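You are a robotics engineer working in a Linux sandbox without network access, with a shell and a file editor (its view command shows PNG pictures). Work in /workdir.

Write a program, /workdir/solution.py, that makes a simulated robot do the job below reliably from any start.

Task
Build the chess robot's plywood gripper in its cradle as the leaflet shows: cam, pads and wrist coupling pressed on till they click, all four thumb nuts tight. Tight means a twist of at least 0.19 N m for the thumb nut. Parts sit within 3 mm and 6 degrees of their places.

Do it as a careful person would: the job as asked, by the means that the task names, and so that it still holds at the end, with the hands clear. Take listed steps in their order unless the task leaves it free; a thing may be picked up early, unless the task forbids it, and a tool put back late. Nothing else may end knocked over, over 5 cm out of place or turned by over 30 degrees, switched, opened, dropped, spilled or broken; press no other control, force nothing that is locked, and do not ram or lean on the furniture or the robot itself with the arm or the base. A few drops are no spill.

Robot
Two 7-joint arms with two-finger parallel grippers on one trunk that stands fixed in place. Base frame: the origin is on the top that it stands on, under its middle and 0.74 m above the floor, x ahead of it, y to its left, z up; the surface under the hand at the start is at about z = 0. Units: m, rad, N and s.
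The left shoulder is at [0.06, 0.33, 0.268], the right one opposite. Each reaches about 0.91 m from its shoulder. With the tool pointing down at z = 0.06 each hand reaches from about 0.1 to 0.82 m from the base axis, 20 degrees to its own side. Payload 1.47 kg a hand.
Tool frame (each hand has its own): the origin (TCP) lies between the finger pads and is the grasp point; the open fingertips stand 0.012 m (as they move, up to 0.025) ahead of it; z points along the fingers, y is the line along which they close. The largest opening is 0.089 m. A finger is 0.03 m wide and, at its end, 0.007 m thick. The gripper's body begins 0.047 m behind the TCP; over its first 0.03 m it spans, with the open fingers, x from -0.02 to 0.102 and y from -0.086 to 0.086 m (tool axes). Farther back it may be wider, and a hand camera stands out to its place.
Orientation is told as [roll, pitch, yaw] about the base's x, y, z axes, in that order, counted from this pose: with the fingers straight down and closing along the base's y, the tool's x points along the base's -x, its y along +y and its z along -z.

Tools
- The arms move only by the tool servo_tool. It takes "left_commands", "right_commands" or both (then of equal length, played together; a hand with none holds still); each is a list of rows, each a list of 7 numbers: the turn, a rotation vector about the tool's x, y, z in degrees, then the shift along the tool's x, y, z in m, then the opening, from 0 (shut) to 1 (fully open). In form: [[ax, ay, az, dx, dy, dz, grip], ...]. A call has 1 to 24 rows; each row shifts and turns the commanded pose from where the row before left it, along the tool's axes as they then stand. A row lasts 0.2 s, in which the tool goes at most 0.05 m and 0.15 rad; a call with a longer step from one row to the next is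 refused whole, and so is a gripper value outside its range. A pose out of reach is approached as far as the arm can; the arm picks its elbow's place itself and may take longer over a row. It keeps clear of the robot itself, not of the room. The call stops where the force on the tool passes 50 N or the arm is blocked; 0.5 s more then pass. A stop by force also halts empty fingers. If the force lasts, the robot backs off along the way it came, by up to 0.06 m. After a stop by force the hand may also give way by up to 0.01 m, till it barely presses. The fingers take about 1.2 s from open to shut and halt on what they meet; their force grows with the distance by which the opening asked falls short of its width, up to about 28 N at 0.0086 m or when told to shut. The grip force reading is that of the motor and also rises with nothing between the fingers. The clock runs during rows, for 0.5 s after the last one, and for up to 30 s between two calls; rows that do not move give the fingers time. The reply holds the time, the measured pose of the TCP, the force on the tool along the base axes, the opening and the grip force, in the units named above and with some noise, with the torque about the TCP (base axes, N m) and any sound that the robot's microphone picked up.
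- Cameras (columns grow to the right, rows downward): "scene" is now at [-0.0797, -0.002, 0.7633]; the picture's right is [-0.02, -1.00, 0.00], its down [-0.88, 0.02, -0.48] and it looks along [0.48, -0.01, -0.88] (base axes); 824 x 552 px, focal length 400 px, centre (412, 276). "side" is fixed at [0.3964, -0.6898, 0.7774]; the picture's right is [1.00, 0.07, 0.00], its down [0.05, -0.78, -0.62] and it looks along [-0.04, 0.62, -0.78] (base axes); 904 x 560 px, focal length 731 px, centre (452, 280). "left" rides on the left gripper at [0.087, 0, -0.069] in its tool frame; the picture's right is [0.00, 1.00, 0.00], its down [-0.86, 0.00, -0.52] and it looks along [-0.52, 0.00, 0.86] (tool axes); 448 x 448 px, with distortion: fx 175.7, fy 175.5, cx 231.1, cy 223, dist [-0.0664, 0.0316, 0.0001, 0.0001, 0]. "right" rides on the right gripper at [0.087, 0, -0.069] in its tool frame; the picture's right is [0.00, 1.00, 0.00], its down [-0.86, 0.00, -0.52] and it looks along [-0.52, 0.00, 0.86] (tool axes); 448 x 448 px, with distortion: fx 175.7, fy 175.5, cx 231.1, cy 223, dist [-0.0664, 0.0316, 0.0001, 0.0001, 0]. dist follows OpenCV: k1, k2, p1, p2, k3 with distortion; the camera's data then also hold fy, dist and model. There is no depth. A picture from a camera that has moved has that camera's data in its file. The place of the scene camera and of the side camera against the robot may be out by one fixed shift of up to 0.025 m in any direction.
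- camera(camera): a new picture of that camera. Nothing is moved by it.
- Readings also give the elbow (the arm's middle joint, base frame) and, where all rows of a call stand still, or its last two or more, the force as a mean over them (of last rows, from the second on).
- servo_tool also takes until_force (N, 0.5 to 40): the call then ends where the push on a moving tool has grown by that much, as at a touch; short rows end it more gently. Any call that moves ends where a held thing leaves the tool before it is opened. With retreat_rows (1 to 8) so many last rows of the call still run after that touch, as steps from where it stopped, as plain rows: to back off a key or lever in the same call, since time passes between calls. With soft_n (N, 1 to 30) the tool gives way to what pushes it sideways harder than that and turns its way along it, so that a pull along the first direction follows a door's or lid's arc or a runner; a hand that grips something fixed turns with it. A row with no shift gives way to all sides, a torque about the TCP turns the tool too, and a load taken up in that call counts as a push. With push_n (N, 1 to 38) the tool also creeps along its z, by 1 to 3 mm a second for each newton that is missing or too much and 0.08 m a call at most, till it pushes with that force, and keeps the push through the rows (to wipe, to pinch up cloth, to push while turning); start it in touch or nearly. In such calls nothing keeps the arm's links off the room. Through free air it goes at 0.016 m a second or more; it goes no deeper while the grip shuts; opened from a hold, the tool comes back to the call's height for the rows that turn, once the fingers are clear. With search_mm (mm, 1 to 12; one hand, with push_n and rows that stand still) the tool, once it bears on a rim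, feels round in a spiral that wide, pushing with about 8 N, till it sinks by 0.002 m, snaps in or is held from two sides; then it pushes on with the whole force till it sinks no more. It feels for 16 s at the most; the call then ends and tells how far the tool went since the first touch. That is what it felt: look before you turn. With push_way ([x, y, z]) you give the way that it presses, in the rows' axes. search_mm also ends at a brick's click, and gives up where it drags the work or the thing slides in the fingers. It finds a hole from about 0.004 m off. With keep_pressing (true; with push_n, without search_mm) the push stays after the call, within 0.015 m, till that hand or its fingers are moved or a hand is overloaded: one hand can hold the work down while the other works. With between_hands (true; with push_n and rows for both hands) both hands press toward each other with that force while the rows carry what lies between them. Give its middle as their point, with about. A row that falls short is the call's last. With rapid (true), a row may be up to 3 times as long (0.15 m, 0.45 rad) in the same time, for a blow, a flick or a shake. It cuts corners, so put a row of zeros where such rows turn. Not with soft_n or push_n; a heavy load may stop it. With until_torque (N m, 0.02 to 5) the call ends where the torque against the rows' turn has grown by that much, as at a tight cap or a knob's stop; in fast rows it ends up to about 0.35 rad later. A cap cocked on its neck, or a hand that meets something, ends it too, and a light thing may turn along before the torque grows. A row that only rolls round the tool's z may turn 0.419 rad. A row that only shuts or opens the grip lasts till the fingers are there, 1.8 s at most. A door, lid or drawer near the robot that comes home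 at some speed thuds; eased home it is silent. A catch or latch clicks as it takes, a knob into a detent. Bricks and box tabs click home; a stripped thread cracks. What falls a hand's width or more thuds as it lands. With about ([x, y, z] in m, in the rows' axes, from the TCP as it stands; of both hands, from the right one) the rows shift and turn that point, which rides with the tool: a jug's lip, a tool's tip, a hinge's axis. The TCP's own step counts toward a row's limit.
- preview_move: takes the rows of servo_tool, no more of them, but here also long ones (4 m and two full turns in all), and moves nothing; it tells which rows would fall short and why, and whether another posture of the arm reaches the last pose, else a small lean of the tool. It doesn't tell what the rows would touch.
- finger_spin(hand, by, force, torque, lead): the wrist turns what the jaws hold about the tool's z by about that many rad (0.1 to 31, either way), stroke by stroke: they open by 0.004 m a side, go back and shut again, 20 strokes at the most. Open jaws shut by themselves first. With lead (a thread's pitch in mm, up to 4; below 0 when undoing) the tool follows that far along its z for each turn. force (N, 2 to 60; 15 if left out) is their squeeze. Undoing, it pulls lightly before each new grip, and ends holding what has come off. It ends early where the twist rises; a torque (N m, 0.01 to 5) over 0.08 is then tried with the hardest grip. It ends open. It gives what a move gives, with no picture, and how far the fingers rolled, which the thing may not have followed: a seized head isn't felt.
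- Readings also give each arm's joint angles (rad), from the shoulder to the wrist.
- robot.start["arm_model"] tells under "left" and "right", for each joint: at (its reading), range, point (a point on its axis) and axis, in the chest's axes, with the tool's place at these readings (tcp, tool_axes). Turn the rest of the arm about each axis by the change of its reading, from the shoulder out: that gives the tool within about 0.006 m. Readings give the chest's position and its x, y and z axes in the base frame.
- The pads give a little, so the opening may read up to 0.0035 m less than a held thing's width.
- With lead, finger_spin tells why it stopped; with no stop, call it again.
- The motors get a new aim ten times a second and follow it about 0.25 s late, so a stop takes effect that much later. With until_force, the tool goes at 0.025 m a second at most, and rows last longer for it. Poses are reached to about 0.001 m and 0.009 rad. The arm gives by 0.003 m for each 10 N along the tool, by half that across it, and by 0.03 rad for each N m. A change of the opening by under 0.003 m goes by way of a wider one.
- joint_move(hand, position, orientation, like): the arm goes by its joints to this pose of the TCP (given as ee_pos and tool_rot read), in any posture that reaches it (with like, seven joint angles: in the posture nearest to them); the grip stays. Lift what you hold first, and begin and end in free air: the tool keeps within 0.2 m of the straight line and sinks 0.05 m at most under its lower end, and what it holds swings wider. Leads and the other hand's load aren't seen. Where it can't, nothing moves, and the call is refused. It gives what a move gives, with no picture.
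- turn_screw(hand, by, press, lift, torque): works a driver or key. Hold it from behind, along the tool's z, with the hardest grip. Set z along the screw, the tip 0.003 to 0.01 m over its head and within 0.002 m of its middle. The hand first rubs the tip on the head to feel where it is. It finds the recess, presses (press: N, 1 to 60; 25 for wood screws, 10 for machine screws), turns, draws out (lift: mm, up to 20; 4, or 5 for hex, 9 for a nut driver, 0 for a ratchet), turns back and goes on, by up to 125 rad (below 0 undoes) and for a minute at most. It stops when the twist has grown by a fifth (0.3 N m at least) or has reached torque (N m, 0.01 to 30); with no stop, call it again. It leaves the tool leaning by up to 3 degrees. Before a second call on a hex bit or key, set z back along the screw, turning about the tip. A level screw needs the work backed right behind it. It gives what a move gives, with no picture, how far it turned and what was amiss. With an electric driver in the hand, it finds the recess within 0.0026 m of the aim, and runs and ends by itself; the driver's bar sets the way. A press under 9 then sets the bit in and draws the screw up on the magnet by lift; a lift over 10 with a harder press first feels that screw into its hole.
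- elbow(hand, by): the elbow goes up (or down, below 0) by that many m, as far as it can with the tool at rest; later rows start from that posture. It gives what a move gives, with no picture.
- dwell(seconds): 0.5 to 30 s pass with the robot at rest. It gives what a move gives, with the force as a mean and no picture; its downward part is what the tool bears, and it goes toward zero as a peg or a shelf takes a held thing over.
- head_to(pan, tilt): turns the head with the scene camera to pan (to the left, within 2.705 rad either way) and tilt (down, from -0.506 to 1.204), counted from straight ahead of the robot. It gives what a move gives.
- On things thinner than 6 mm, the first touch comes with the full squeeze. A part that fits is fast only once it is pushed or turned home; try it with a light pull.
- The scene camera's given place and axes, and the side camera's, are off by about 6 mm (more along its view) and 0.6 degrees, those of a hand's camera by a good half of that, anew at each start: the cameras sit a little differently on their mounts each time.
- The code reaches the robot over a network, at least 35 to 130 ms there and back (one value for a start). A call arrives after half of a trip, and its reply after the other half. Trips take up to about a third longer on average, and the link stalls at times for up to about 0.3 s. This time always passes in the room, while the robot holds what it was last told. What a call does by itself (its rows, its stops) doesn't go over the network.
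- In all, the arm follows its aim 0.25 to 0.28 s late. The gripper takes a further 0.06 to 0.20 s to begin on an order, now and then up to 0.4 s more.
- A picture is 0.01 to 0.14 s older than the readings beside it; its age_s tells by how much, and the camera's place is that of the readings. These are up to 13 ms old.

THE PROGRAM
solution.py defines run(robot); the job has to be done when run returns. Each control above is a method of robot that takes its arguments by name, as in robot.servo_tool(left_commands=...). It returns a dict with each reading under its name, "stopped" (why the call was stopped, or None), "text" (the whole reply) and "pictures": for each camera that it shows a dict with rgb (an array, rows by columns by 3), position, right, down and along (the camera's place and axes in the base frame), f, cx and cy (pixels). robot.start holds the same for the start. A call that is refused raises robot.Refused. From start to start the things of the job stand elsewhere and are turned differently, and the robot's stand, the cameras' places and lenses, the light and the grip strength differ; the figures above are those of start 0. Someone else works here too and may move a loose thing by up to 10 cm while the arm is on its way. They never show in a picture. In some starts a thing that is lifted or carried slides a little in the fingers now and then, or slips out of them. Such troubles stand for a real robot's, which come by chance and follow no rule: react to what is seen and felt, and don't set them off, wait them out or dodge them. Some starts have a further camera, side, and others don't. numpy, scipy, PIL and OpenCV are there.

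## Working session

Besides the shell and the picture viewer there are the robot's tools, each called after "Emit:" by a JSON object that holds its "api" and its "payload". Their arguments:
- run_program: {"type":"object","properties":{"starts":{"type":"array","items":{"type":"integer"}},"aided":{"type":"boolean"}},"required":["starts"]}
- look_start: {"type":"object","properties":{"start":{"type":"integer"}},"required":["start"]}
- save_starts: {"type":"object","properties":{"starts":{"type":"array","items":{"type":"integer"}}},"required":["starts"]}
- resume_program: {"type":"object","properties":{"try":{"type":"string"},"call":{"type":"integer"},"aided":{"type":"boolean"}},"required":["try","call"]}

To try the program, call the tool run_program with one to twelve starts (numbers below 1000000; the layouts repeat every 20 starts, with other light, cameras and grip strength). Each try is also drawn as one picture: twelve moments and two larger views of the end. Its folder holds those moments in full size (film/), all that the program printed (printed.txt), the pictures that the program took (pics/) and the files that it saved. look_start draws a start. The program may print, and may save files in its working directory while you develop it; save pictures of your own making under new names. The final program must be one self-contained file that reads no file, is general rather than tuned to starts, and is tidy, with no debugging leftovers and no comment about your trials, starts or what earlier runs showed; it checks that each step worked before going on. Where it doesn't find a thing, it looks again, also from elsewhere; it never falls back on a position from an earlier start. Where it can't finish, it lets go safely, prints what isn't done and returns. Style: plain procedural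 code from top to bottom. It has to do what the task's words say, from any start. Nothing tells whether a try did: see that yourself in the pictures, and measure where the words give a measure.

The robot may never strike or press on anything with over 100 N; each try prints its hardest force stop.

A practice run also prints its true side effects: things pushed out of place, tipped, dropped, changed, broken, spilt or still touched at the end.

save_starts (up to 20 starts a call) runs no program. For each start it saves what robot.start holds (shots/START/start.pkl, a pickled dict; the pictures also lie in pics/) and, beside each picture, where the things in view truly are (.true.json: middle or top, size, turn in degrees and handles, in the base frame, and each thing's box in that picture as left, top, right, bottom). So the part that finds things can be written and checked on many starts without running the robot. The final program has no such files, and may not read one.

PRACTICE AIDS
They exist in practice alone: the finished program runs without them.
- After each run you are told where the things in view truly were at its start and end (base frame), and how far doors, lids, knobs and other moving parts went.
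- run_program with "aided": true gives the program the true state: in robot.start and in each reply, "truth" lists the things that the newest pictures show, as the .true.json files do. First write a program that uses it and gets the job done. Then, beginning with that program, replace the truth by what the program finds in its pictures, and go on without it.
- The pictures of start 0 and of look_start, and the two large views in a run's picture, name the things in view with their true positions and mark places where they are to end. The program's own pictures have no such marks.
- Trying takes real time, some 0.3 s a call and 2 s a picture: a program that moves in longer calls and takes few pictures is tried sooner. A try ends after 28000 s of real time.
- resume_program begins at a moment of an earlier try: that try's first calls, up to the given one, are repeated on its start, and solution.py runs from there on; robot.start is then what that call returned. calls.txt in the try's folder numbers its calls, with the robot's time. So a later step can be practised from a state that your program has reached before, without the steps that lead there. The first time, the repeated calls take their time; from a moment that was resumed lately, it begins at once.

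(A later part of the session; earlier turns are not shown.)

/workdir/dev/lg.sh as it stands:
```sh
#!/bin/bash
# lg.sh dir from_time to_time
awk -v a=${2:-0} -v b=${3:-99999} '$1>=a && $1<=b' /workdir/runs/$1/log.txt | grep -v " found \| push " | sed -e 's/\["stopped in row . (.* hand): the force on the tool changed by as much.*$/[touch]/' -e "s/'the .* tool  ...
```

```bash
cd /workdir/dev; ./lg.sh 034_start100 1778 1970 250 | grep -v "refit\|checked" | tail -40; grep " found " ../runs/034_start100/log.txt | tail -5
```

```text
1780.9 176 DROP nut False [462.4 18.3 171.5 0.1 -0.1 -29.8]
1781.9 176 ! ['heard: thud']
1781.9 176 LANDED [('thumb nut', [465.0, -70.0, 84.0], -140.0, 0)]
1781.9 176 PRINT Trying again, as the nut has slipped out.
1781.9 176 ==== step 18 nut round 46 calls 1065
1800.4 177 look round nut [0.4625 0.0179 0.101 ] [166, 167, 168, 169, 170]
1800.4 185 ==== step 18 nut round 47 calls 1076
1800.4 192 resettle nut right part [465.4 19.6 69.3 -1.2 3.7 -30.5] z [0.0676 0.0034 0.9977] to [0 0 1.] tool [467.5 20.1 102. -103.9 -144.2 4.7] in tool [0.2 0 32.8 -62.8 -167.7 0.6] place [430.5 -205.2 46.8 0 179. 0 ] drop 0.0 0.016
1824.6 193 met [1. 0.1 -7.3 -0.1 0.1 -0.2] [0.3 -0.3 1.5] [touch]
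1824.6 193 PRINT Trying again, as the fingers met something on their way down.
1824.6 193 ==== step 18 nut round 48 calls 1082
1852.7 194 look round nut [0.4659 0.0196 0.0758] [172, 173, 174, 175, 176]
1852.7 199 ==== step 18 nut round 49 calls 1103
1852.7 249 ==== step 18 nut round 50 calls 1103
1852.7 296 PRINT Trying again, as no grip on the nut has room.
1852.7 296 ==== step 18 nut round 51 calls 1103
1852.7 312 resettle nut right part [466.6 20.4 69.7 2.5 0.9 -30.8] z [0.0038 -0.0457 0.9989] to [0 0 1.] tool [478.3 32.3 98.4 68.2 -149.7 7.1] in tool [8.1 0 32.2 -105.8 127.2 -16.6] place [448.5 -205.2 43.2 0 -162.2 0 ] drop 0.001010461813462866 0.
1897.9 313 closed 0.0259 0.026000000000000002 [-1.6 0.4 -1.8 0 0.1 -0.3]
1900.8 313 ! ['stopped (right hand): the held thing left the tool']
1900.8 313 PRINT Trying again, as the nut has slipped out.
1900.8 313 ==== step 18 nut round 52 calls 1114
1924.3 314 look round nut [0.4689 0.0249 0.101 ] [178, 179, 180, 181, 182]
1924.3 326 ==== step 18 nut round 53 calls 1125
1924.3 326 ==== step 18 nut round 54 calls 1125
1965.4 328 look round nut [0.3331 -0.01 0.0211] [183, 184, 185, 186, 187]
1965.4 334 ==== step 18 nut round 55 calls 1144
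1965.4 337 ==== step 18 nut round 56 calls 1144
1965.4 341 ==== step 18 nut round 57 calls 1144
1965.4 345 PRINT Trying again, as no grip on the nut has room.
1965.4 345 ==== step 18 nut round 58 calls 1144
1965.4 352 PRINT Trying again, as no grip on the nut has room.
1965.4 352 ==== step 18 nut round 59 calls 1144
1965.4 357 PRINT Trying again, as no grip on the nut has room.
1965.4 357 ==== step 18 nut round 60 calls 1144
1965.4 362 PRINT Trying again, as no grip on the nut has room.
1965.4 362 ==== step 18 nut round 61 calls 1144
1965.4 366 PRINT Trying again, as no grip on the nut has room.
1965.4 366 PRINT Stopped, as the nut could not be fitted. Not done: nut, nut, coupling.
1138.5  136 found spacer [367.8 173.3  14.   -0.   -0.    0.5] tilt 0 0.73
1299.7  146 found spacer [ 219.8 -263.5    6.8  -71.7  -65.4   65.4] tilt 90 0.63
1361.8  151 found spacer [373.5 174.4  14.   -0.   -0.    0. ] tilt 0 0.72
1924.3  318 found nut [ 333.6   -9.7   27.6   46.2 -169.5    2.5] tilt 175 0.6
1965.4  332 found nut [ 332.8   -9.3   27.   102.9 -147.7    0. ] tilt 180 0.55
```

View /workdir/runs/034_start100/film.png

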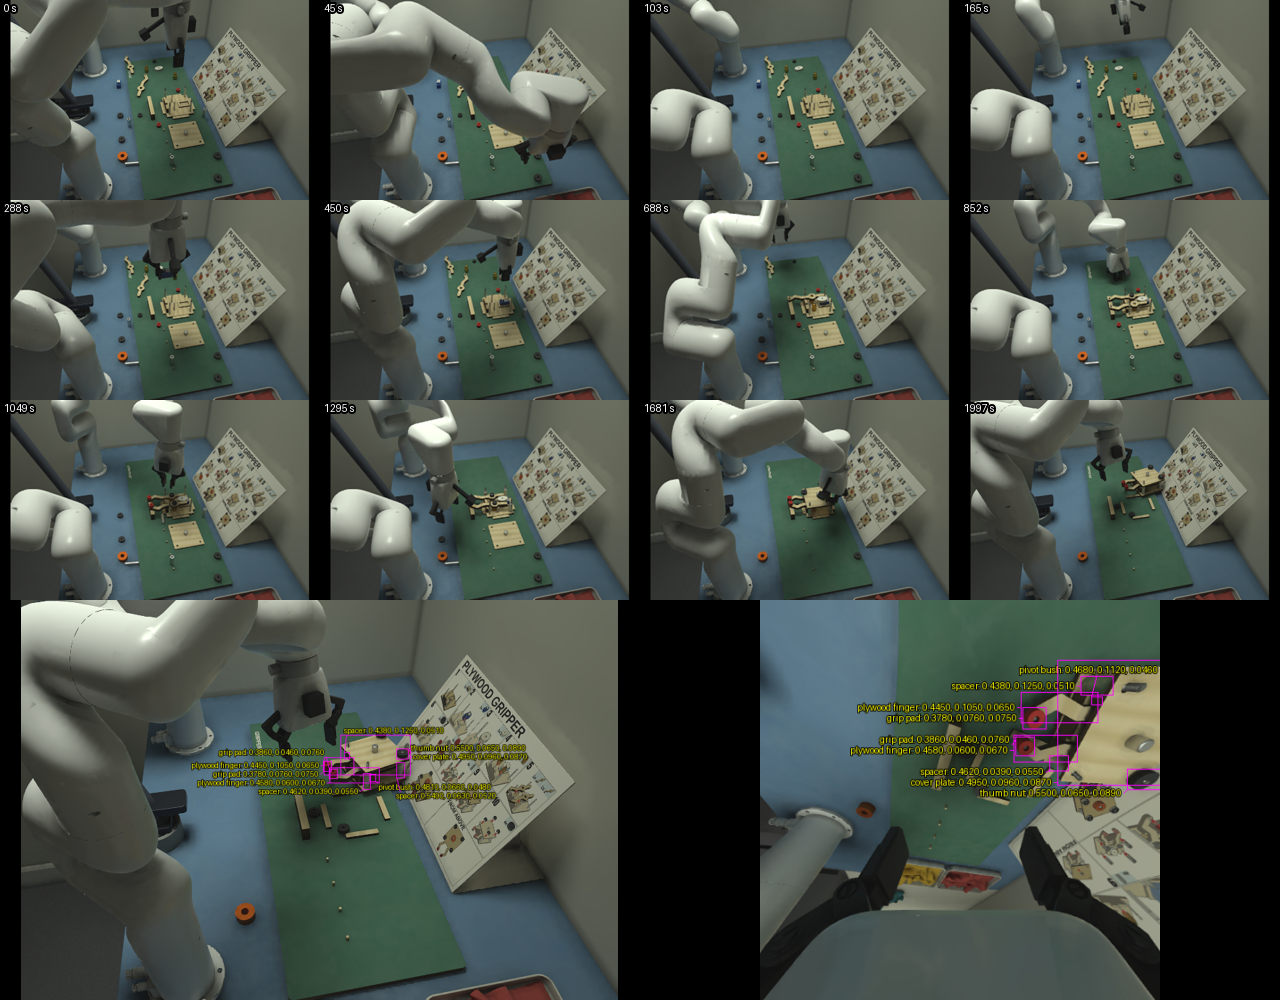

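```bash
cd /workdir/dev; awk '$1>=810 && $1<=960' ../runs/034_start107/log.txt | grep -v "checked\|refit" | sed 's/  */ /g' | cut -c1-200 | head -60
```

```text
 812.5 117 DROP collar True [402.1 -0.3 72.5 -0.1 -0. 14.9]
 813.5 117 LANDED [('collar', [469.0, 324.0, 19.0], -109.0, 0), ('collar', [401.0, 1.0, 66.0], 58.0, 0)]
 813.5 117 PRINT Trying again, as the collar has slipped out.
 813.5 117 ==== step 7 collar round 20 calls 519
 837.4 118 look round collar [ 0.402 -0.0003 0.0715] [94, 95, 96, 97, 98]
 837.4 121 ==== step 7 collar round 21 calls 541
 837.4 144 ==== step 7 collar round 22 calls 541
 837.4 145 fit collar left part [470.4 323.1 14. -0. 0. 0. ] tool [ 470.4 323.1 41. -23.4 -178.5 0. ] seat tool [ 402.2 -0.7 88.5 -0. -180. 0. ] 0.016
 877.3 145 closed 0.02 0.02 [ 0.5 -0.9 -0.7 0. -0.1 0.1]
 889.2 146 centred [ 0.5 0. 11. -0.2 0.1 0.3]
 890.9 146 touched [ 0. 0. 9.6 -0.2 0.1 0.3]
 908.0 146 searched [ 4.1 -1.3 9.2 0.1 -0.3 -0.7]
 910.2 146 centred [ 0.5 -0.2 11.1 0. -0.2 -0.2]
 912.4 146 touched [ 0.6 -0.7 8.9 0.1 -0.1 -0.1]
 929.5 146 searched [ 0.7 -3.6 8.8 0.1 -0.2 -0.5]
 931.8 147 centred [ 0.2 -0.5 10.7 0.1 -0.2 0.3]
 933.6 147 touched [ 0.2 -0.3 8.9 0.1 -0.2 0.3]
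 950.8 147 searched [ 4.9 2.8 8.2 0. 0.1 -0. ]
 951.5 147 PRINT Trying again, as the collar does not go on.
 951.5 147 ==== step 7 collar round 23 calls 568
```

```bash
cd /workdir/dev; awk '$1>=625 && $1<=780' ../runs/034_start109/log.txt | grep -v "checked\|refit" | sed 's/  */ /g' | cut -c1-260 | head -30; echo; awk '$1>=500 && $1<=660' ../runs/034_start112/log.txt | grep -v "checked" | sed 's/  */ /g' | cut -c1-260 | head -24
```

```text
 627.0 99 DROP collar False [371.3 14.5 173.3 -0.1 -0.1 -45.2]
 628.1 99 LANDED [('collar', [365.0, 2.0, 66.0], 92.0, 0), ('collar', [372.0, 177.0, 19.0], -14.0, 180)]
 628.1 99 PRINT Trying again, as the collar has slipped out.
 628.1 99 ==== step 7 collar round 14 calls 404
 657.8 100 look round collar [0.3712 0.0145 0.033 ] [73, 74, 75, 76, 77]
 657.8 106 ==== step 7 collar round 15 calls 424
 657.8 111 ==== step 7 collar round 16 calls 424
 657.8 112 fit collar left part [371. 178.2 14. 0. 0. 0. ] tool [ 371. 178.2 41. 0. -180. -0. ] seat tool [ 400.4 1.1 88.5 -90.1 -155.8 -0. ] 0.016
 686.7 112 closed 0.0193 0.02 [-0.5 -0.3 0. 0.2 -0.3 -0.2]
 699.0 113 centred [ 0.3 0.3 10.7 -0.1 0.1 -0.2]
 700.7 113 touched [ 0.5 0.6 9. 0. -0. -0.2]
 703.8 113 ! ['the left tool went since the first touch: [-0.0012, -0.0003, -0.0087]', 'stopped in row 3 (left hand): it sank and bears again, or is held from two sides']
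 703.8 113 searched [ 0.4 -0.7 0.2 0. -0. -0.1]
 705.8 113 truth [('collar', [366.0, 2.0, 66.0], 92.0, 0), ('collar', [401.0, 1.0, 66.0], -81.0, 180)] [('plywood finger', [376.0, 4.0, 61.0], -94.0, 0), ('plywood finger', [376.0, -49.0, 61.0], -90.0, 0), ('grip pad', [498.0, 272.0, 21.0], -84.0, 0), ('grip p
 705.8 113 ==== step 8 collar round 17 calls 443
 705.8 125 resettle nut left part [253.5 9.8 14. 0. 0. 0. ] z [ 0. -0. 1.] to [ 0. -0. 1.] tool [ 253.5 9.8 40.7 -155.9 90. -0. ] in tool [ -0. 0. 26.8 -155.9 90. -0. ] place [ 370.6 177.2 40.8 -0.1 -180. -0. ] drop 0.0 0.016
 731.6 125 closed 0.026 0.026000000000000002 [ 0.5 -0.9 -0.4 0.1 -0.4 -0. ]
 742.5 125 set down [-0.3 -0.2 -0.5 -0. 0.2 0.2] ["stopped in row 12 (left hand): the force on the tool changed by as much as was asked; the commanded pose now lies on the row's line, as far along as the tool got"]
 744.7 125 PRINT Trying again, as no grip on the collar has room.
 744.7 125 ==== step 8 collar round 18 calls 458
 771.6 126 look round nut [0.3708 0.177 0.021 ] [82, 83, 84, 85, 86]
 771.6 127 found nut [369.7 178.1 14. 0. 0. 0.1] tilt 0 0.78
 771.6 127 ==== step 8 collar round 19 calls 480
 771.6 131 PRINT Trying again, as no grip on the collar has room.
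 771.6 131 ==== step 8 collar round 20 calls 480
 771.6 135 PRINT Trying again, as no grip on the collar has room.
 771.6 135 ==== step 8 collar round 21 calls 480
 771.6 139 PRINT Trying again, as no grip on the collar has room.
 771.6 139 ==== step 8 collar round 22 calls 480
 771.6 143 PRINT Trying again, as no grip on the collar has room.

 503.5 73 refit cam [-0.1 0.2 0. -0. 0. -0.5] 0.72 0.74 65
 503.5 73 refit cam [-0.1 0. 0.1 0. 1. 0.4] 0.74 0.76 65
 505.1 73 DROP cam True [439.9 -24.5 60.3 0.1 0.3 179.9]
 506.3 73 LANDED [('oval cam', [416.0, -28.0, 41.0], -108.0, 44)]
 506.3 73 PRINT Trying again, as the cam has slipped out.
 506.3 73 ==== step 2 cam round 11 calls 342
 535.1 74 look round cam [ 0.4399 -0.0244 0.058 ] [67, 68, 69, 70, 71]
 535.1 76 refit cam [ -0.9 1.7 -37.8 5.6 -1.9 1. ] 0.28 0.44 67
 535.1 76 ==== step 2 cam round 12 calls 364
 563.9 77 search assembly [72, 73, 74, 75, 76]
 563.9 80 found cam [419.3 -27.6 36.8 -55.2 -13.7 145.7] tilt 42 0.69
 563.9 80 ==== step 2 cam round 13 calls 384
 563.9 92 ==== step 2 cam round 14 calls 384
 563.9 115 resettle nut right part [ 358.3 -115.1 14. -0. 0. -0. ] z [0. 0. 1.] to [0. 0. 1.] tool [ 358.3 -115.1 40.8 -90. 155.9 -0. ] in tool [ 0. -0. 26.8 90. -155.9 -0. ] place [ 389.9 -324.4 40.8 173.9 -46.6 -0. ] drop 0.0 0.016
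 603.5 115 refit nut [ 0.2 0.6 0. -0. 0. -0. ] 0.56 0.7 77
 609.2 115 closed 0.0261 0.026000000000000002 [ 0.4 -1.3 -0.2 -0. 0.1 0.1]
 619.6 115 set down [-0.4 -1.6 -0.2 -0.1 0.1 -0.1] ["stopped in row 12 (right hand): the force on the tool changed by as much as was asked; the commanded pose now lies on the row's line, as far along as the tool got"]
 621.8 115 PRINT Trying again, as no grip on the cam has room.
 621.8 115 ==== step 2 cam round 15 calls 399
 650.8 116 look round nut [ 0.3904 -0.3228 0.0207] [78, 79, 80, 81, 82]
 650.8 118 found nut [ 389.5 -323.2 14. -0. 0. 0.3] tilt 0 0.8
 650.8 118 ==== step 2 cam round 16 calls 421
 650.8 132 PRINT Trying again, as no grip on the cam has room.
 650.8 132 ==== step 2 cam round 17 calls 421
```

```bash
cd /workdir/dev; ./lg.sh 034_start108 740 1600 210 | grep -v "checked\|refit" | head -90
```

```text
 741.1 109 DROP pad False [457.1 -58.7 173.1 0 0.2 -44.7]
 743.0 109 LANDED [('grip pad', [456.0, -59.0, 30.0], -143.0, 0), ('grip pad', [210.0, 97.0, 8.0], -70.0, 90)]
 743.0 109 PRINT Trying again, as the pad has slipped out.
 743.0 109 ==== step 9 pad round 18 calls 500
 767.0 111 look round pad [0.4557 -0.0597 0.033 ] [90, 91, 92, 93, 94]
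 767.0 118 ==== step 9 pad round 19 calls 520
 767.0 122 resettle pad left part [451.6 -56.7 31. 73.7 44.8 35.2] z [0.7953 -0.5984 0.0966] to [-0.1292 -0.2243 0.9659] tool [466.7 -68.1 49.9 170.7 -57. 0 ] in tool [-19. 0 18.9 -80.6 68.3 -73.2] place [417.3
 791.9 122 closed 0.0168 0.018000000000000002 [0.8 -0.2 -0.1 0.2 0.1 -0.1]
 804.0 123 set down [4.4 -0.3 -1.1 0.1 -0.1 0 ] ["stopped in row 11 (left hand): the force on the tool changed by as much as was asked; the commanded pose now lies on the row's line, as far along as the tool go
 806.1 123 ==== step 9 pad round 20 calls 536
 834.2 124 look round pad [0.4109 0.2138 0.0276] [96, 97, 98, 99, 100]
 834.2 126 ==== step 9 pad round 21 calls 559
 834.2 130 resettle pad left part [414.2 220.8 22.1 73.4 94.3 -116. ] z [-0.4734 -0.8807 -0.0159] to [-0.6908 -0.7231 0 ] tool [415. 212.4 40. 174.6 -43.9 0 ] in tool [-4.7 -7. 18. -43.6 -99.2 -99.2] place [334
 854.4 131 closed 0.0141 0.014 [0.7 0 -0.3 0.2 -0.3 -0.1]
 863.2 131 set down [-0.6 -0.1 1.1 0 -0.1 -0.2] ["stopped in row 12 (left hand): the force on the tool changed by as much as was asked; the commanded pose now lies on the row's line, as far along as the tool go
 865.2 131 ==== step 9 pad round 22 calls 574
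 899.4 133 look round pad [0.3305 0.1348 0.0219] [102, 103, 104, 105, 106]
 899.4 135 ==== step 9 pad round 23 calls 599
 899.4 145 resettle pad left part [334.3 139.1 22.9 85.3 -33.9 -33.9] z [-0.6858 -0.7278 0 ] to [-0.1292 -0.2243 0.9659] tool [323.3 127.4 40.8 71.3 -165.2 -0.1] in tool [-16. 0 18. -69.2 69.3 -69.2] place [438
 927.5 145 closed 0.0174 0.018000000000000002 [-0.2 0.1 0.5 -0.1 -0.1 0.2]
 936.1 146 set down [9.6 0 -2.7 0 0.1 -0.2] [touch]
 938.2 146 ==== step 9 pad round 24 calls 614
 966.7 147 look round pad [0.4308 0.1745 0.03 ] [108, 109, 110, 111, 112]
 966.7 148 ==== step 9 pad round 25 calls 637
 966.7 149 fit pad left part [432.6 175.8 14. 0 0 0.2] tool [432.6 175.8 41.9 -0.3 180. 0 ] seat tool [303. -1.7 89. 46.5 173.9 0 ] 0.016
 985.5 149 closed 0.0163 0.018000000000000002 [-0.2 0 -0.3 0 0.1 0.2]
 994.0 150 centred [0 0 13.4 0.1 -0.2 0 ]
 997.5 150 touched [0.1 -0.3 -0.9 0.2 -0.2 0 ]
 998.6 150 pressed [0.9 -0.8 -1.3 0.2 -0.2 0 ]
 999.8 150 pressed [1.4 -1.2 -1.3 0.1 -0.4 0 ]
1000.9 150 pressed [2.2 -1.5 -1.3 -0.1 -0.4 0 ]
1014.8 152 twisted off 0.6841459994784896 [('grip pad', [305.0, 9.0, 81.0], 122.0, 180), ('grip pad', [210.0, 97.0, 8.0], -70.0, 90)] [('plywood finger', [378.0, 4.0, 61.0], -95.0, 0), ('plywood finger', [376.0
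1014.8 152 PRINT Trying again, as the pad does not click this way up.
1014.8 152 ==== step 9 pad round 26 calls 663
1017.9 152 PRINT Trying again, as the left hand does not get there.
1017.9 152 ==== step 9 pad round 27 calls 665
1030.7 153 set down [0 -0.1 0.7 -0.2 0.2 0.3] ["stopped in row 13 (left hand): the force on the tool changed by as much as was asked; the commanded pose now lies on the row's line, as far along as the tool got"
1062.9 154 look round pad [0.4109 0.2144 0.0204] [117, 118, 119, 120, 121]
1062.9 155 ==== step 9 pad round 28 calls 695
1222.2 173 ==== step 9 pad round 29 calls 827
1222.2 185 resettle pad left part [412.2 212.2 28. 180. 0.1 0 ] z [0. 0 -1.] to [-0.4993 -0.8664 0 ] tool [424.1 212.2 43.4 178.2 0.1 -25.1] in tool [-7.1 0 18.1 0 16. 0 ] place [442.1 173.8 36.7 54.9 -94.9 41.
1260.4 185 closed 0.0167 0.018000000000000002 [0 -0.2 0.1 0 0.3 0.2]
1271.4 185 set down [7.8 0.1 -1.2 -0.2 0.1 -0.3] ["stopped in row 10 (left hand): the force on the tool changed by as much as was asked; the commanded pose now lies on the row's line, as far along as the tool g
1273.5 185 ==== step 9 pad round 30 calls 848
1301.4 186 look round pad [0.4302 0.1536 0.03 ] [154, 155, 156, 157, 158]
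1301.4 187 ==== step 9 pad round 31 calls 871
1301.4 195 resettle pad left part [434.9 159.5 22.9 -28.6 -111.1 111.1] z [-0.482 -0.8762 0 ] to [-0.1292 -0.2243 0.9659] tool [427.2 145.5 40.8 -91.6 154.9 -0.1] in tool [-16. 0 18. 69.2 69.3 69.2] place [438.
1325.4 195 closed 0.0168 0.018000000000000002 [-0.1 0.2 -0.7 -0.1 0.2 0 ]
1335.1 196 set down [9. 0.2 -2.6 0 -0.2 -0.1] [touch]
1337.2 196 ==== step 9 pad round 32 calls 887
1365.3 197 look round pad [0.4308 0.1746 0.03 ] [160, 161, 162, 163, 164]
1365.3 198 ==== step 9 pad round 33 calls 910
1365.3 199 fit pad left part [431.8 174.5 14. 0 0 0 ] tool [431.8 174.5 42. 0 180. 0 ] seat tool [303. -1.7 89. -109.6 142.8 0 ] 0.016
1384.1 199 closed 0.0167 0.018000000000000002 [0.4 -0.6 -0.1 0.3 -0.2 0.1]
1392.8 200 centred [0.4 -0.2 13.1 0.1 0 0.1]
1396.5 200 ! ['heard: snap', "stopped in row 4 (left hand): the force on the tool changed by as much as was asked; the commanded pose now lies on the row's line, as far along as the tool got"]
1396.5 200 touched [-0.4 -0.1 -0.5 0 0 0.1]
1397.6 200 pressed [-0.7 -0.4 -0.7 -0.2 0 0 ]
1400.5 201 truth [('grip pad', [305.0, 7.0, 68.0], 139.0, 0), ('grip pad', [210.0, 97.0, 8.0], -70.0, 90)] [('plywood finger', [378.0, 4.0, 61.0], -94.0, 0), ('plywood finger', [376.0, -49.0, 61.0], -89.0, 0), 
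1400.5 201 ==== step 10 pad round 34 calls 930
1400.5 201 ==== step 10 pad round 35 calls 930
1444.2 203 look round pad [0.21 0.0955 0.02 ] [168, 169, 170, 171, 172]
1444.2 204 ==== step 10 pad round 36 calls 959
1444.2 208 resettle pad right part [216.5 98.6 8.9 -59.7 -82.5 82.5] z [-0.95 -0.3121 0 ] to [-0.2588 -0.0002 0.9659] tool [196.1 91.9 26.9 -28.4 177.7 -0.1] in tool [-21.5 0 18. 69.2 69.3 69.2] place [404.9 -3
1462.3 208 closed 0.0166 0.018000000000000002 [0.4 -0.2 -0.9 0.2 -0.3 0.4]
1476.6 208 set down [3.9 -0.8 -1.4 0 -0.1 0.3] ["stopped in row 10 (right hand): the force on the tool changed by as much as was asked; the commanded pose now lies on the row's line, as far along as the tool go
1478.7 208 ==== step 10 pad round 37 calls 977
1510.1 209 look round pad [0.3916 -0.3065 0.0272] [174, 175, 176, 177, 178]
1510.1 211 ==== step 10 pad round 38 calls 1000
1510.1 212 fit pad right part [392.4 -306.5 14. 0 0 0.2] tool [392.4 -306.5 42. 23.2 178.5 0 ] seat tool [303.1 -49.7 89. 23.4 178.5 0 ] 0.016
1525.3 212 closed 0.0179 0.018000000000000002 [-1.4 0.5 0.1 -0.1 0.1 0.1]
1532.6 213 centred [0.8 0.5 14.2 -0.1 -0.2 0.3]
1536.7 213 ! ['heard: snap', "stopped in row 4 (right hand): the force on the tool changed by as much as was asked; the commanded pose now lies on the row's line, as far along as the tool got"]
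1536.7 213 touched [-0.2 0.4 -0.2 -0.1 -0.2 -0.1]
1537.9 213 pressed [0.6 1. -0.6 0 -0.2 -0.1]
1540.4 214 truth [('grip pad', [305.0, 7.0, 68.0], 139.0, 0), ('grip pad', [303.0, -48.0, 68.0], -70.0, 0)] [('plywood finger', [378.0, 4.0, 61.0], -94.0, 0), ('plywood finger', [376.0, -50.0, 61.0], -90.0, 0),
1540.4 214 ==== step 11 spacer round 39 calls 1020
1546.2 215 pads [array([-0.2, 5.6]), array([0.2, -0.7])] [('grip pad', [305.0, 7.0, 68.0], 139.0, 0), ('grip pad', [303.0, -48.0, 68.0], -70.0, 0)]
1566.0 216 pads [array([-0.2, -1. ]), array([0.1, -0.7])] [('grip pad', [304.0, -1.0, 68.0], 141.0, 0), ('grip pad', [303.0, -48.0, 68.0], -70.0, 0)]
1566.0 216 ==== step 11 spacer round 40 calls 1040
1566.0 216 fit spacer right part [233.1 -42.7 14. 0 0 1.1] tool [233.1 -42.7 78.4 -1.7 180. 0 ] seat tool [466. 19.4 87.4 46.5 173.9 0 ] 0.016
1578.1 216 closed 0.0132 0.014 [-0.1 0 0.7 0.1 -0.2 -0.4]
1584.2 217 DROP spacer True [466.1 19.9 95.3 0.2 0 -30.1]
1585.6 217 LANDED [('spacer', [459.0, 22.0, 112.0], -42.0, 18), ('spacer', [397.0, -359.0, 39.0], -150.0, 0), ('spacer', [260.0, -350.0, 39.0], 82.0, 0), ('spacer', [371.0, 174.0, 39.0], -111.0, 0)]
1585.6 217 PRINT Trying again, as the spacer has slipped out.
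1585.6 217 ==== step 11 spacer round 41 calls 1056
```

```bash
cd /workdir/dev; awk '$1>=1585 && $1<=1990' ../runs/034_start108/log.txt | grep -v "refit" | sed 's/  */ /g' | cut -c1-240 | head -70
```

```text
1585.6 217 LANDED [('spacer', [459.0, 22.0, 112.0], -42.0, 18), ('spacer', [397.0, -359.0, 39.0], -150.0, 0), ('spacer', [260.0, -350.0, 39.0], 82.0, 0), ('spacer', [371.0, 174.0, 39.0], -111.0, 0)]
1585.6 217 PRINT Trying again, as the spacer has slipped out.
1585.6 217 ==== step 11 spacer round 41 calls 1056
1616.7 218 look round spacer [0.466 0.0198 0.033 ] [187, 188, 189, 190, 191]
1616.7 222 ==== step 11 spacer round 42 calls 1077
1616.7 223 fit spacer right part [370.9 172.5 14. -0. -0. -0.3] tool [370.9 172.5 78.3 0.4 180. -0. ] seat tool [466. 19.4 87.4 46.5 173.9 0. ] 0.016
1633.3 223 closed 0.0132 0.014 [ 0. -0.3 -0.8 0.2 -0. -0.4]
1639.7 224 centred [ 0.9 -0.4 72. -0.2 -0.4 0.1]
1641.3 224 touched [ 0.2 0.5 71.7 -0.1 -0.2 0.2]
1658.4 224 searched [ 3.4 -1.1 63.8 0.2 0.1 -0.5]
1660.7 224 centred [-0.3 -0.3 71.4 0.1 0.3 0. ]
1667.0 224 touched [ 2.4 0.2 24.9 0.2 -0.4 -0.2]
1686.2 224 searched [ 5.1 3.7 7.9 -0.1 0. 1.3]
1687.3 224 homed [ 5.2 3.4 7.9 -0.1 0. 1.3]
1688.5 224 PRINT Trying again, as the spacer has turned in the fingers.
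1688.5 224 ==== step 11 spacer round 43 calls 1102
1702.0 225 set down [-0.4 -0.9 1. -0.1 0.1 -0.1] ["stopped in row 13 (right hand): the force on the tool changed by as much as was asked; the commanded pose now lies on the row's line, as far along as the tool got"]
1745.7 226 look round spacer [ 0.2919 -0.2252 0.03 ] [196, 197, 198, 199, 200]
1745.7 228 found spacer [ 292.1 -222.3 20.8 -14.6 119.9 -119.9] tilt 90 0.8
1745.7 228 ==== step 11 spacer round 44 calls 1139
1775.1 230 checked plate 0.69 1818
1775.1 230 checked servo 0.71 188
1775.1 230 checked cam 0.86 456
1775.1 230 checked bush 0.75 50
1775.1 230 checked bush 0.73 42
1775.1 233 checked left finger 0.81 977
1775.1 236 checked right finger 0.84 902
1775.1 236 checked collar 0.77 345
1775.1 236 checked collar 0.28 342
1775.1 238 checked pad 0.86 371
1775.1 239 checked pad 0.88 371
1907.5 248 ==== step 11 spacer round 45 calls 1272
1907.5 249 fit spacer right part [ 396.9 -359.9 14. -0. -0. 0. ] tool [ 396.9 -359.9 78.4 -0. 180. -0. ] seat tool [466. 19.4 87.4 155.8 90.1 0. ] 0.016
1925.1 249 closed 0.013 0.014 [-0.3 -0.3 0.2 0. -0.4 0.1]
1934.8 250 centred [ 0.2 -0.3 71.3 0.1 -0.2 0. ]
1937.8 250 touched [ 0.1 -0.1 68.3 0.1 -0.3 0. ]
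1956.3 250 searched [-1.1 -0.1 45.2 0.7 0.2 0.7]
1959.1 250 centred [-0.3 0.4 72. 0.2 -0. 0.1]
1962.4 250 touched [-0.1 0.5 65.6 0.2 -0.1 0.1]
1968.1 251 ! ['the right tool went since the first touch: [-0.0016, -0.0019, -0.0061]', 'stopped in row 3 (right hand): it sank and bears again, or is held from two sides']
1968.1 251 searched [ 1.8 0.7 44.9 0.5 0.5 0.1]
1970.4 251 centred [-0.1 0.3 71.5 0.1 -0.2 -0.1]
1973.4 251 touched [-0.2 0.4 66.1 0.1 -0.1 -0.1]
1981.2 251 ! ['the right tool went since the first touch: [0.0014, -0.0047, -0.0155]', 'stopped in row 3 (right hand): it sank and bears again, or is held from two sides']
1981.2 251 searched [ 2.1 2.2 50.2 -1.4 0.4 -0.2]
1981.9 251 PRINT Trying again, as the spacer does not go on.
1981.9 251 ==== step 11 spacer round 46 calls 1304
```

```bash
cd /workdir/dev; ./lg.sh 034_start62 2330 2600 260 | grep -v "checked" | grep -v "refit [^p]" | tail -42; echo; ./lg.sh 034_start65 440 1700 200 | grep -B3 -A6 "PRINT" | grep -v "refit" | cut -c1-220| head -70
```

```text
2330.0 295 pull 0.27 [(84, 151.0)] 0.0257 [-0.4 -0.8 -0.1]
2330.7 295 pull 0.21 [(84, 146.0)] 0.0259 [-1.2 -1.2 0.1]
2337.1 295 gripped 0.0254 28.4 [-2.9 0.9 0 ] [(84, 146.0)]
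2337.9 295 ! ['stopped in row 2 (left hand): the torque grew by the amount asked']
2337.9 295 ran 0.02 -0.01 [(84, 147.0)]
2338.7 295 pull 0.2 [(84, 146.0)] 0.0261 [-0.6 1.2 0.5]
2339.4 295 pull 0.39 [(84, 146.0)] 0.0256 [-0.8 0.3 0.9]
2340.9 295 pull 0.06 [(84, 145.0)] 0.0256 [-0.2 2.6 -0.5]
2341.7 295 pull 0.32 [(84, 145.0)] 0.026 [-3.5 2.4 0.2]
2342.5 295 pull 0.09 [(84, 145.0)] 0.0252 [0.3 2.4 0.5]
2343.3 295 pull 0.24 [(84, 145.0)] 0.0258 [-0.7 2.6 0.1]
2346.0 295 truth [('thumb nut', [375.0, -68.0, 84.0], 145.0, 0)] [('plywood finger', [376.0, 2.0, 61.0], -91.0, 0), ('plywood finger', [376.0, -48.0, 61.0], -94.0, 0), ('grip pad', [303.0, 2.0, 68.0], 143.0, 0), ('grip pad', [303.0, -42.0, 68.0], 78.0, 0)]
2346.0 295 ==== step 20 coupling round 65 calls 1453
2346.0 299 fit coupling right part [361.8 -306.7 14. 0 0 0.2] tool [361.8 -306.7 41.4 -0.3 180. 0 ] seat tool [422.3 -23.6 106.4 23.5 178.5 0 ] 0.016
2373.5 299 closed 0.0332 0.036000000000000004 [0.5 -0.4 0.4 -0.3 -0.1 0 ]
2382.0 300 centred [0.2 0 18.8 -0.3 0.1 0.2]
2384.4 300 touched [-0.2 0.3 14.5 -0.3 0.1 0.2]
2395.1 300 ! [went [-0.0005, 0.0005, -0.0061]', sank]
2395.1 300 searched [-0.7 0.2 2.4 -0.9 -0.3 -0.2]
2396.2 300 pressed [-0.7 0.2 0.9 -0.9 -0.2 -0.3]
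2397.4 300 ! ['heard: snap']
2397.4 300 pressed [-0.3 0.3 -0.9 -0.8 -0.2 -0.3]
2400.1 300 truth [] [('plywood finger', [375.0, 2.0, 61.0], -91.0, 0), ('plywood finger', [376.0, -48.0, 61.0], -93.0, 0), ('grip pad', [302.0, 2.0, 68.0], 143.0, 0), ('grip pad', [303.0, -42.0, 68.0], 78.0, 0)]
2400.1 300 ==== step 0 plate round 66 calls 1482
2405.3 300 refit plate [-0.3 0.1 0 0 0 -0.1] 0.53 0.56 212
2405.3 300 refit pad [-0.6 2.8 0 0 0 0 ] 0.32 0.51 212
2405.3 300 refit pad [-0.1 6. 0 0. 0 0 ] 0.24 0.65 212
2405.3 300 pads [array([-0.6, 1.7]), array([0.2, 5. ])] [('grip pad', [302.0, 2.0, 68.0], 143.0, 0), ('grip pad', [303.0, -42.0, 68.0], 78.0, 0)]
2434.3 301 refit plate [-0.2 0.1 0 0 0 0 ] 0.56 0.57 213
2434.3 301 refit pad [0.4 2.8 0 0 0. 0 ] 0.27 0.6 213
2434.3 302 refit pad [0 0.9 0 0 0 0 ] 0.36 0.69 213
2434.3 302 pads [array([0.5, 1.7]), array([0.5, -0.1])] [('grip pad', [304.0, 2.0, 68.0], 143.0, 0), ('grip pad', [303.0, -47.0, 68.0], 79.0, 0)]
2454.0 302 refit plate [-0.1 -0.1 0 0 0 0.1] 0.58 0.57 214
2454.0 303 refit pad [0.3 2.5 0 0 0. 0 ] 0.35 0.61 214
2454.0 303 refit pad [0.1 0.7 0 0 0 0 ] 0.45 0.74 214
2454.0 303 pads [array([0.5, 1.6]), array([0.6, -0.2])] [('grip pad', [304.0, 2.0, 68.0], 142.0, 0), ('grip pad', [303.0, -47.0, 68.0], 79.0, 0)]
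2467.1 303 ==== step 0 plate round 67 calls 1537
2494.0 305 refit plate [0 0.2 0 0 0 0.1] 0.55 0.56 215
2494.0 315 refit pad [0.2 0.8 0 0 0 0. ] 0.61 0.79 215
2494.0 316 refit pad [-0.3 1.1 0 0 0 0 ] 0.44 0.8 215
2494.0 318 PRINT The gripper is built, but its fingers may not be straight.
2508.7 318 END 239

 453.1 71 closed 0.0195 0.02 [-0.6 -0.8 -0.5 0 0.4 -0.1]
 454.7 71 PRINT Trying again, as the bush has slipped out.
 454.7 71 ==== step 4 bush round 9 calls 303
 455.4 71 ! ['stopped in row 1 (right hand): the held thing left the tool']
 499.7 73 look round bush [0.2996 0.3065 0.03 ] [58, 59, 60, 61, 62]
 499.7 74 ==== step 4 bush round 10 calls 336
 499.7 77 fit bush right part [300.3 304.7 14. 0 0. -0.3] tool [300.3 304.7 55. -0.4 -180. 0 ] seat tool [399.6 -48.1 64. 23.4 -178.5 0 ] 0.016
--
 580.1 85 resettle right finger right part [197.5 -105.7 0 0 0 92.3] z [0 0 1.] to [0. 0 1.] tool [196.2 -72.7 25.9 -129.8 124.7 0 ] in tool [33. 0 25.9 0 180. 0 ] place [311.4 -365.5 40.3 -180. 0.1 0
 601.6 86 met [0.4 -1.1 -5.3 0.2 -0.1 0.2] [-0.1 -0.4 0.1] [touch]
 601.6 86 PRINT Trying again, as the fingers met something on their way down.
 601.6 86 ==== step 6 right finger round 13 calls 397
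 638.5 87 look round right finger [0.2001 -0.1296 0.02 ] [70, 71, 72, 73, 74]
 638.5 89 ==== step 6 right finger round 14 calls 421
 638.5 106 resettle right finger left part [197.6 -105.3 0.1 0 0 92.2] z [0 0 1.] to [0. 0 1.] tool [199.1 -141.7 30.6 -111.5 107.2 32. ] in tool [-14.7 0 45.2 0 -148. 0 ] place [359.9 170.2 44.5 -38.
 681.8 106 closed 0.0139 0.014 [-0.2 0.2 -1. 0.5 0.5 0 ]
--
1008.5 130 pads [array([-0.3, 13.5]), array([-0.2, -3.4])] [('grip pad', [304.0, 8.0, 68.0], -119.0, 0), ('grip pad', [302.0, -51.0, 68.0], 83.0, 0)]
1016.2 130 met [0 -0.2 -10.1 -0.2 0.3 0 ] [0.1 -1. -1. ] [touch]
1016.2 130 PRINT Trying again, as the fingers met something on their way down.
1016.2 130 ==== step 11 spacer round 26 calls 648
1022.0 131 pads [array([0.1, 9. ]), array([-0.1, -3.5])] [('grip pad', [304.0, 9.0, 68.0], -119.0, 0), ('grip pad', [302.0, -51.0, 68.0], 83.0, 0)]
--
1558.7 169 closed 0.0254 0.026000000000000002 [0.3 0.4 0.1 -0.1 -0.1 0.2]
1564.1 169 ! ['heard: thud']
1564.9 169 ! ['stopped (right hand): the held thing left the tool']
1564.9 169 PRINT Trying again, as the nut has slipped out.
1564.9 169 ==== step 17 nut round 41 calls 977
1571.4 170 look round nut [0.4309 -0.1767 0.03 ] [146]
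1571.4 171 ==== step 17 nut round 42 calls 981
1571.4 174 fit nut left part [290.5 -264.9 14. 0 0. -0.1] tool [290.5 -264.9 41.8 -0.2 -180. 0 ] seat tool [464.6 -69.2 111.8 -46.7 -173.8 0 ] 0.016
```

```bash
cd /workdir/dev; cat devlib.py; cat t65.py; cat sub.py; grep "refit collar" ../runs/034_start107/log.txt | awk '$1>830 && $1<840'; grep "refit collar" ../runs/034_start109/log.txt | awk '$1>650 && $1<660'; grep "refit spacer" ../runs/034_start108/log.txt | awk '$1>1600 && $1<1620'
```

```text
import pickle,glob,os,sys
for f in sorted(glob.glob('/workdir/dev/p[0-9]*.py')): exec(compile(open(f).read(),f,'exec'))
np.set_printoptions(precision=4,suppress=True,linewidth=200)
R0=np.diag([-1.,1,-1])
def loadview(f):
    r=pickle.load(open(f,'rb'));(h,p),=r['pictures'].items();s=r['state']
    v=make_view(h,p,frame(s[h+'_ee_pos'],Rotation.from_euler('xyz',s[h+'_tool_rot']).as_matrix()@R0),s[h+'_opening']);v['raw']=p['rgb'];v['truth']=r.get('truth');v['name']=os.path.basename(f)[:-4];return v
def overlay(view,items,centre=None,half=60,scale=4,gamma=0.7,blockers=()):
    c=project(view,np.array(centre if centre is not None else items[0][1][:3,3]))
    n=int(2*half*scale);A=np.array([[-scale,0,n/2+scale*c[0]],[0,-scale,n/2+scale*c[1]]],float)
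    a=cv2.warpAffine(view.get('raw',view['rgb']),A,(n,n),flags=cv2.INTER_CUBIC)[:,:,::-1]
    a=np.ascontiguousarray((255*(np.clip(a,0,255)/255)**gamma).astype(np.uint8))
    for shape,pose in items:
        i=visible_edges(shape,pose,view,blockers)
        for u in project(view,apply(pose,shape['point'][i]))@A[:,:2].T+A[:,2]:
            if np.abs(u).max()<1e4: cv2.circle(a,(int(round(u[0])),int(round(u[1]))),1 if scale>2.5 else 0,(255,0,255),-1)
    return a
def sheet(ims,cols,path='/tmp/m.png'):
    ims=list(ims)
    while len(ims)%cols: ims.append(ims[0]*0)
    cv2.imwrite(path,np.vstack([np.hstack(ims[i:i+cols]) for i in range(0,len(ims),cols)]))
def fit_params(build,par,groups,spread,reaches=(4,3,3,2,2,1.5,1.5,1.5,1.5),calibrate=False,psd=2.0):
    """groups: list of [pose, views]; fits named params + poses."""
    names=list(par);x=np.array([par[n] for n in names],float)+1e-3*np.sin(np.arange(len(names))+1);x0=x.copy();n=len(x);G=len(groups)
    sp=np.r_[[psd]*n,np.tile(spread,G),[5e-3 if calibrate else 1e-9]*3,[0.01 if calibrate else 1e-9]*3];ch=np.zeros(len(sp))
    for reach in reaches:
        sh=build(dict(zip(names,x)));D=[]
        for k in range(n):
            y=x.copy();y[k]+=1e-5;D.append((build(dict(zip(names,y)))['point']-sh['point'])/1e-5)
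        D=np.array(D);J=[];O=[];W=[]
        for g,(pose,views) in enumerate(groups):
            for v in views:
                i=visible_edges(sh,pose,v)
                if not len(i): continue
                r,o,w=edge_equations(sh,pose,v,i,reach);j=np.zeros((len(i),len(sp)))
                j[:,:n]=np.sum((D[:,i]@pose[:3,:3].T)*r[:,:3],2).T;j[:,n+6*g:n+6*g+6]=r[:,:6];j[:,-6:]=r[:,6:]
                J.append(j);O.append(o);W.append(w)
        s=robust_step(np.vstack(J),np.concatenate(O),np.concatenate(W),reach,sp,ch);ch+=s;x+=s[:n]
        for g in range(G):
            d=s[n+6*g:n+6*g+6];p=groups[g][0];groups[g][0]=frame(p[:3,3]+d[:3],turn(d[3:])@p[:3,:3])
        MOUNT[groups[0][1][0]['hand']]+=s[-6:]
    par=dict(zip(names,x));sh=build(par)
    print({k:round(float(v),2) for k,v in par.items()})
    for pose,views in groups: print('  pose',pose[:3,3]*1000,np.degrees(turn_of(pose[:3,:3])),'agree',round(agreement(sh,pose,views),3))
    return sh,par
import json
def truth_of(s):
    th={}
    for c in ['scene','side','left','right']:
        f=f'/workdir/shots/{s%20}/pics/000_{c}.true.json'
        if os.path.exists(f):
            for t in json.load(open(f))['things']: th[(t['name'],tuple(t['centre']))]=t
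    return list(th.values())
def survey_dir(s): return [d for d in sorted(glob.glob(f'/workdir/runs/02[345]_start{s}')) if os.path.exists(d+'/survey.pk')][-1]
STARTS=[20,21,22,23,24,25,6,27,28,29,30,31,32,33,34,35,37,18,39]
def load_survey(s):
    d=survey_dir(s);o=pickle.load(open(d+'/survey.pk','rb'));V=[];cal=d+'/cal2.pk';C={}
    if os.path.exists(cal): C=pickle.load(open(cal,'rb'))
    for h in HANDS:
        c,v=[[loadview(d+'/v%03d.pkl'%n) for n in ns] for ns in o[h][2:]]
        if h not in C:
            b=calibrate(c+[v[0],v[5]],o['rough']);C[h]=(b,MOUNT[h].copy());pickle.dump(C,open(cal,'wb'));print(s,h,b[:2,3],round(agreement(BASE,b,c),2))
        MOUNT[h][:]=C[h][1];place_room(C[h][0]);learn_colours(h,v);V+=c+v
    T={}
    for v in V:
        for t in v['truth'] or []: T[(t['name'],tuple(np.round(t['centre'],2)))]=t
    return V,list(T.values())
def pp(T): return np.r_[T[:3,3]*1000,np.degrees(turn_of(T[:3,:3]))].round(1)
def LOG(*a): print(*a)
def DEBUG(*a): pass
def load_state(d,tag):
    o=pickle.load(open(f'/workdir/runs/{d}/state_{tag}.pk','rb'));THINGS[:]=o['THINGS'];ROOM.update(o['ROOM']);ARM.update(o['ARM'])
    for h in HANDS: MOUNT[h][:]=o['MOUNT'][h]
    class Rb: start=o['start']
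    ARM['robot']=Rb;ARM['reading']=Rb.start;return o
def LV(d,n):
    v=loadview(f'/workdir/runs/{d}/v{n:03d}.pkl');v['n']=n;return v
PAL=np.array([(60,60,60),(0,128,255),(0,0,255),(0,255,255),(255,0,0),(100,170,200),(255,0,255),(255,255,255),(0,90,0)],np.uint8)
def colour_crop(v,p,half=45,scale=3.4):
    w=dict(v);w['raw']=PAL[v['colours']][...,::-1].copy();return overlay(w,[],centre=p,half=half,scale=scale,gamma=1)
from devlib import *
ims=[]
for d,tag,n,c in [('032_start51','031',127,(.338,-.299,.02)),('032_start51','031',129,(.338,-.299,.02)),('032_start51','031',131,(.338,-.299,.02)),('032_start55','001',37,(.272,.07,.02)),('032_start57','007',55,(.176,.08,.01)),('032_start53','063',284,(.237,.274,.02)),('032_start53','063',285,(.237,.274,.02)),('032_start53','063',282,(.237,.274,.02))]:
    load_state(d,tag);v=LV(d,n)
    it=[(SHAPES[t['kind']],t['pose']) for t in THINGS if np.linalg.norm(middle_of(t)-c)<0.03]
    ims.append(overlay(v,it,centre=c,half=75,scale=2.4))
sheet(ims,4)
def sub(f,*pairs):
    s=open(f).read()
    for a,b in pairs:
        assert a in s,(f,a)
        s=s.replace(a,b)
    open(f,'w').write(s)
def cut(f,a,b,new):
    s=open(f).read();i=s.index(a);j=s.index(b,i) if b else len(s)
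    open(f,'w').write(s[:i]+new+s[j:])
 837.4  121 refit collar [  0.    0.1 -38.1  -0.1   0.   -0. ] 0.41 0.76 94
 657.8  106 refit collar [  -0.1    1.5 -160.    -0.1   -2.2   -0.1] 0.09 0.61 73
1616.7  222 refit spacer [  0.5   0.5 -96.    1.7  -0.8  -0.2] 0.13 0.26 187
```

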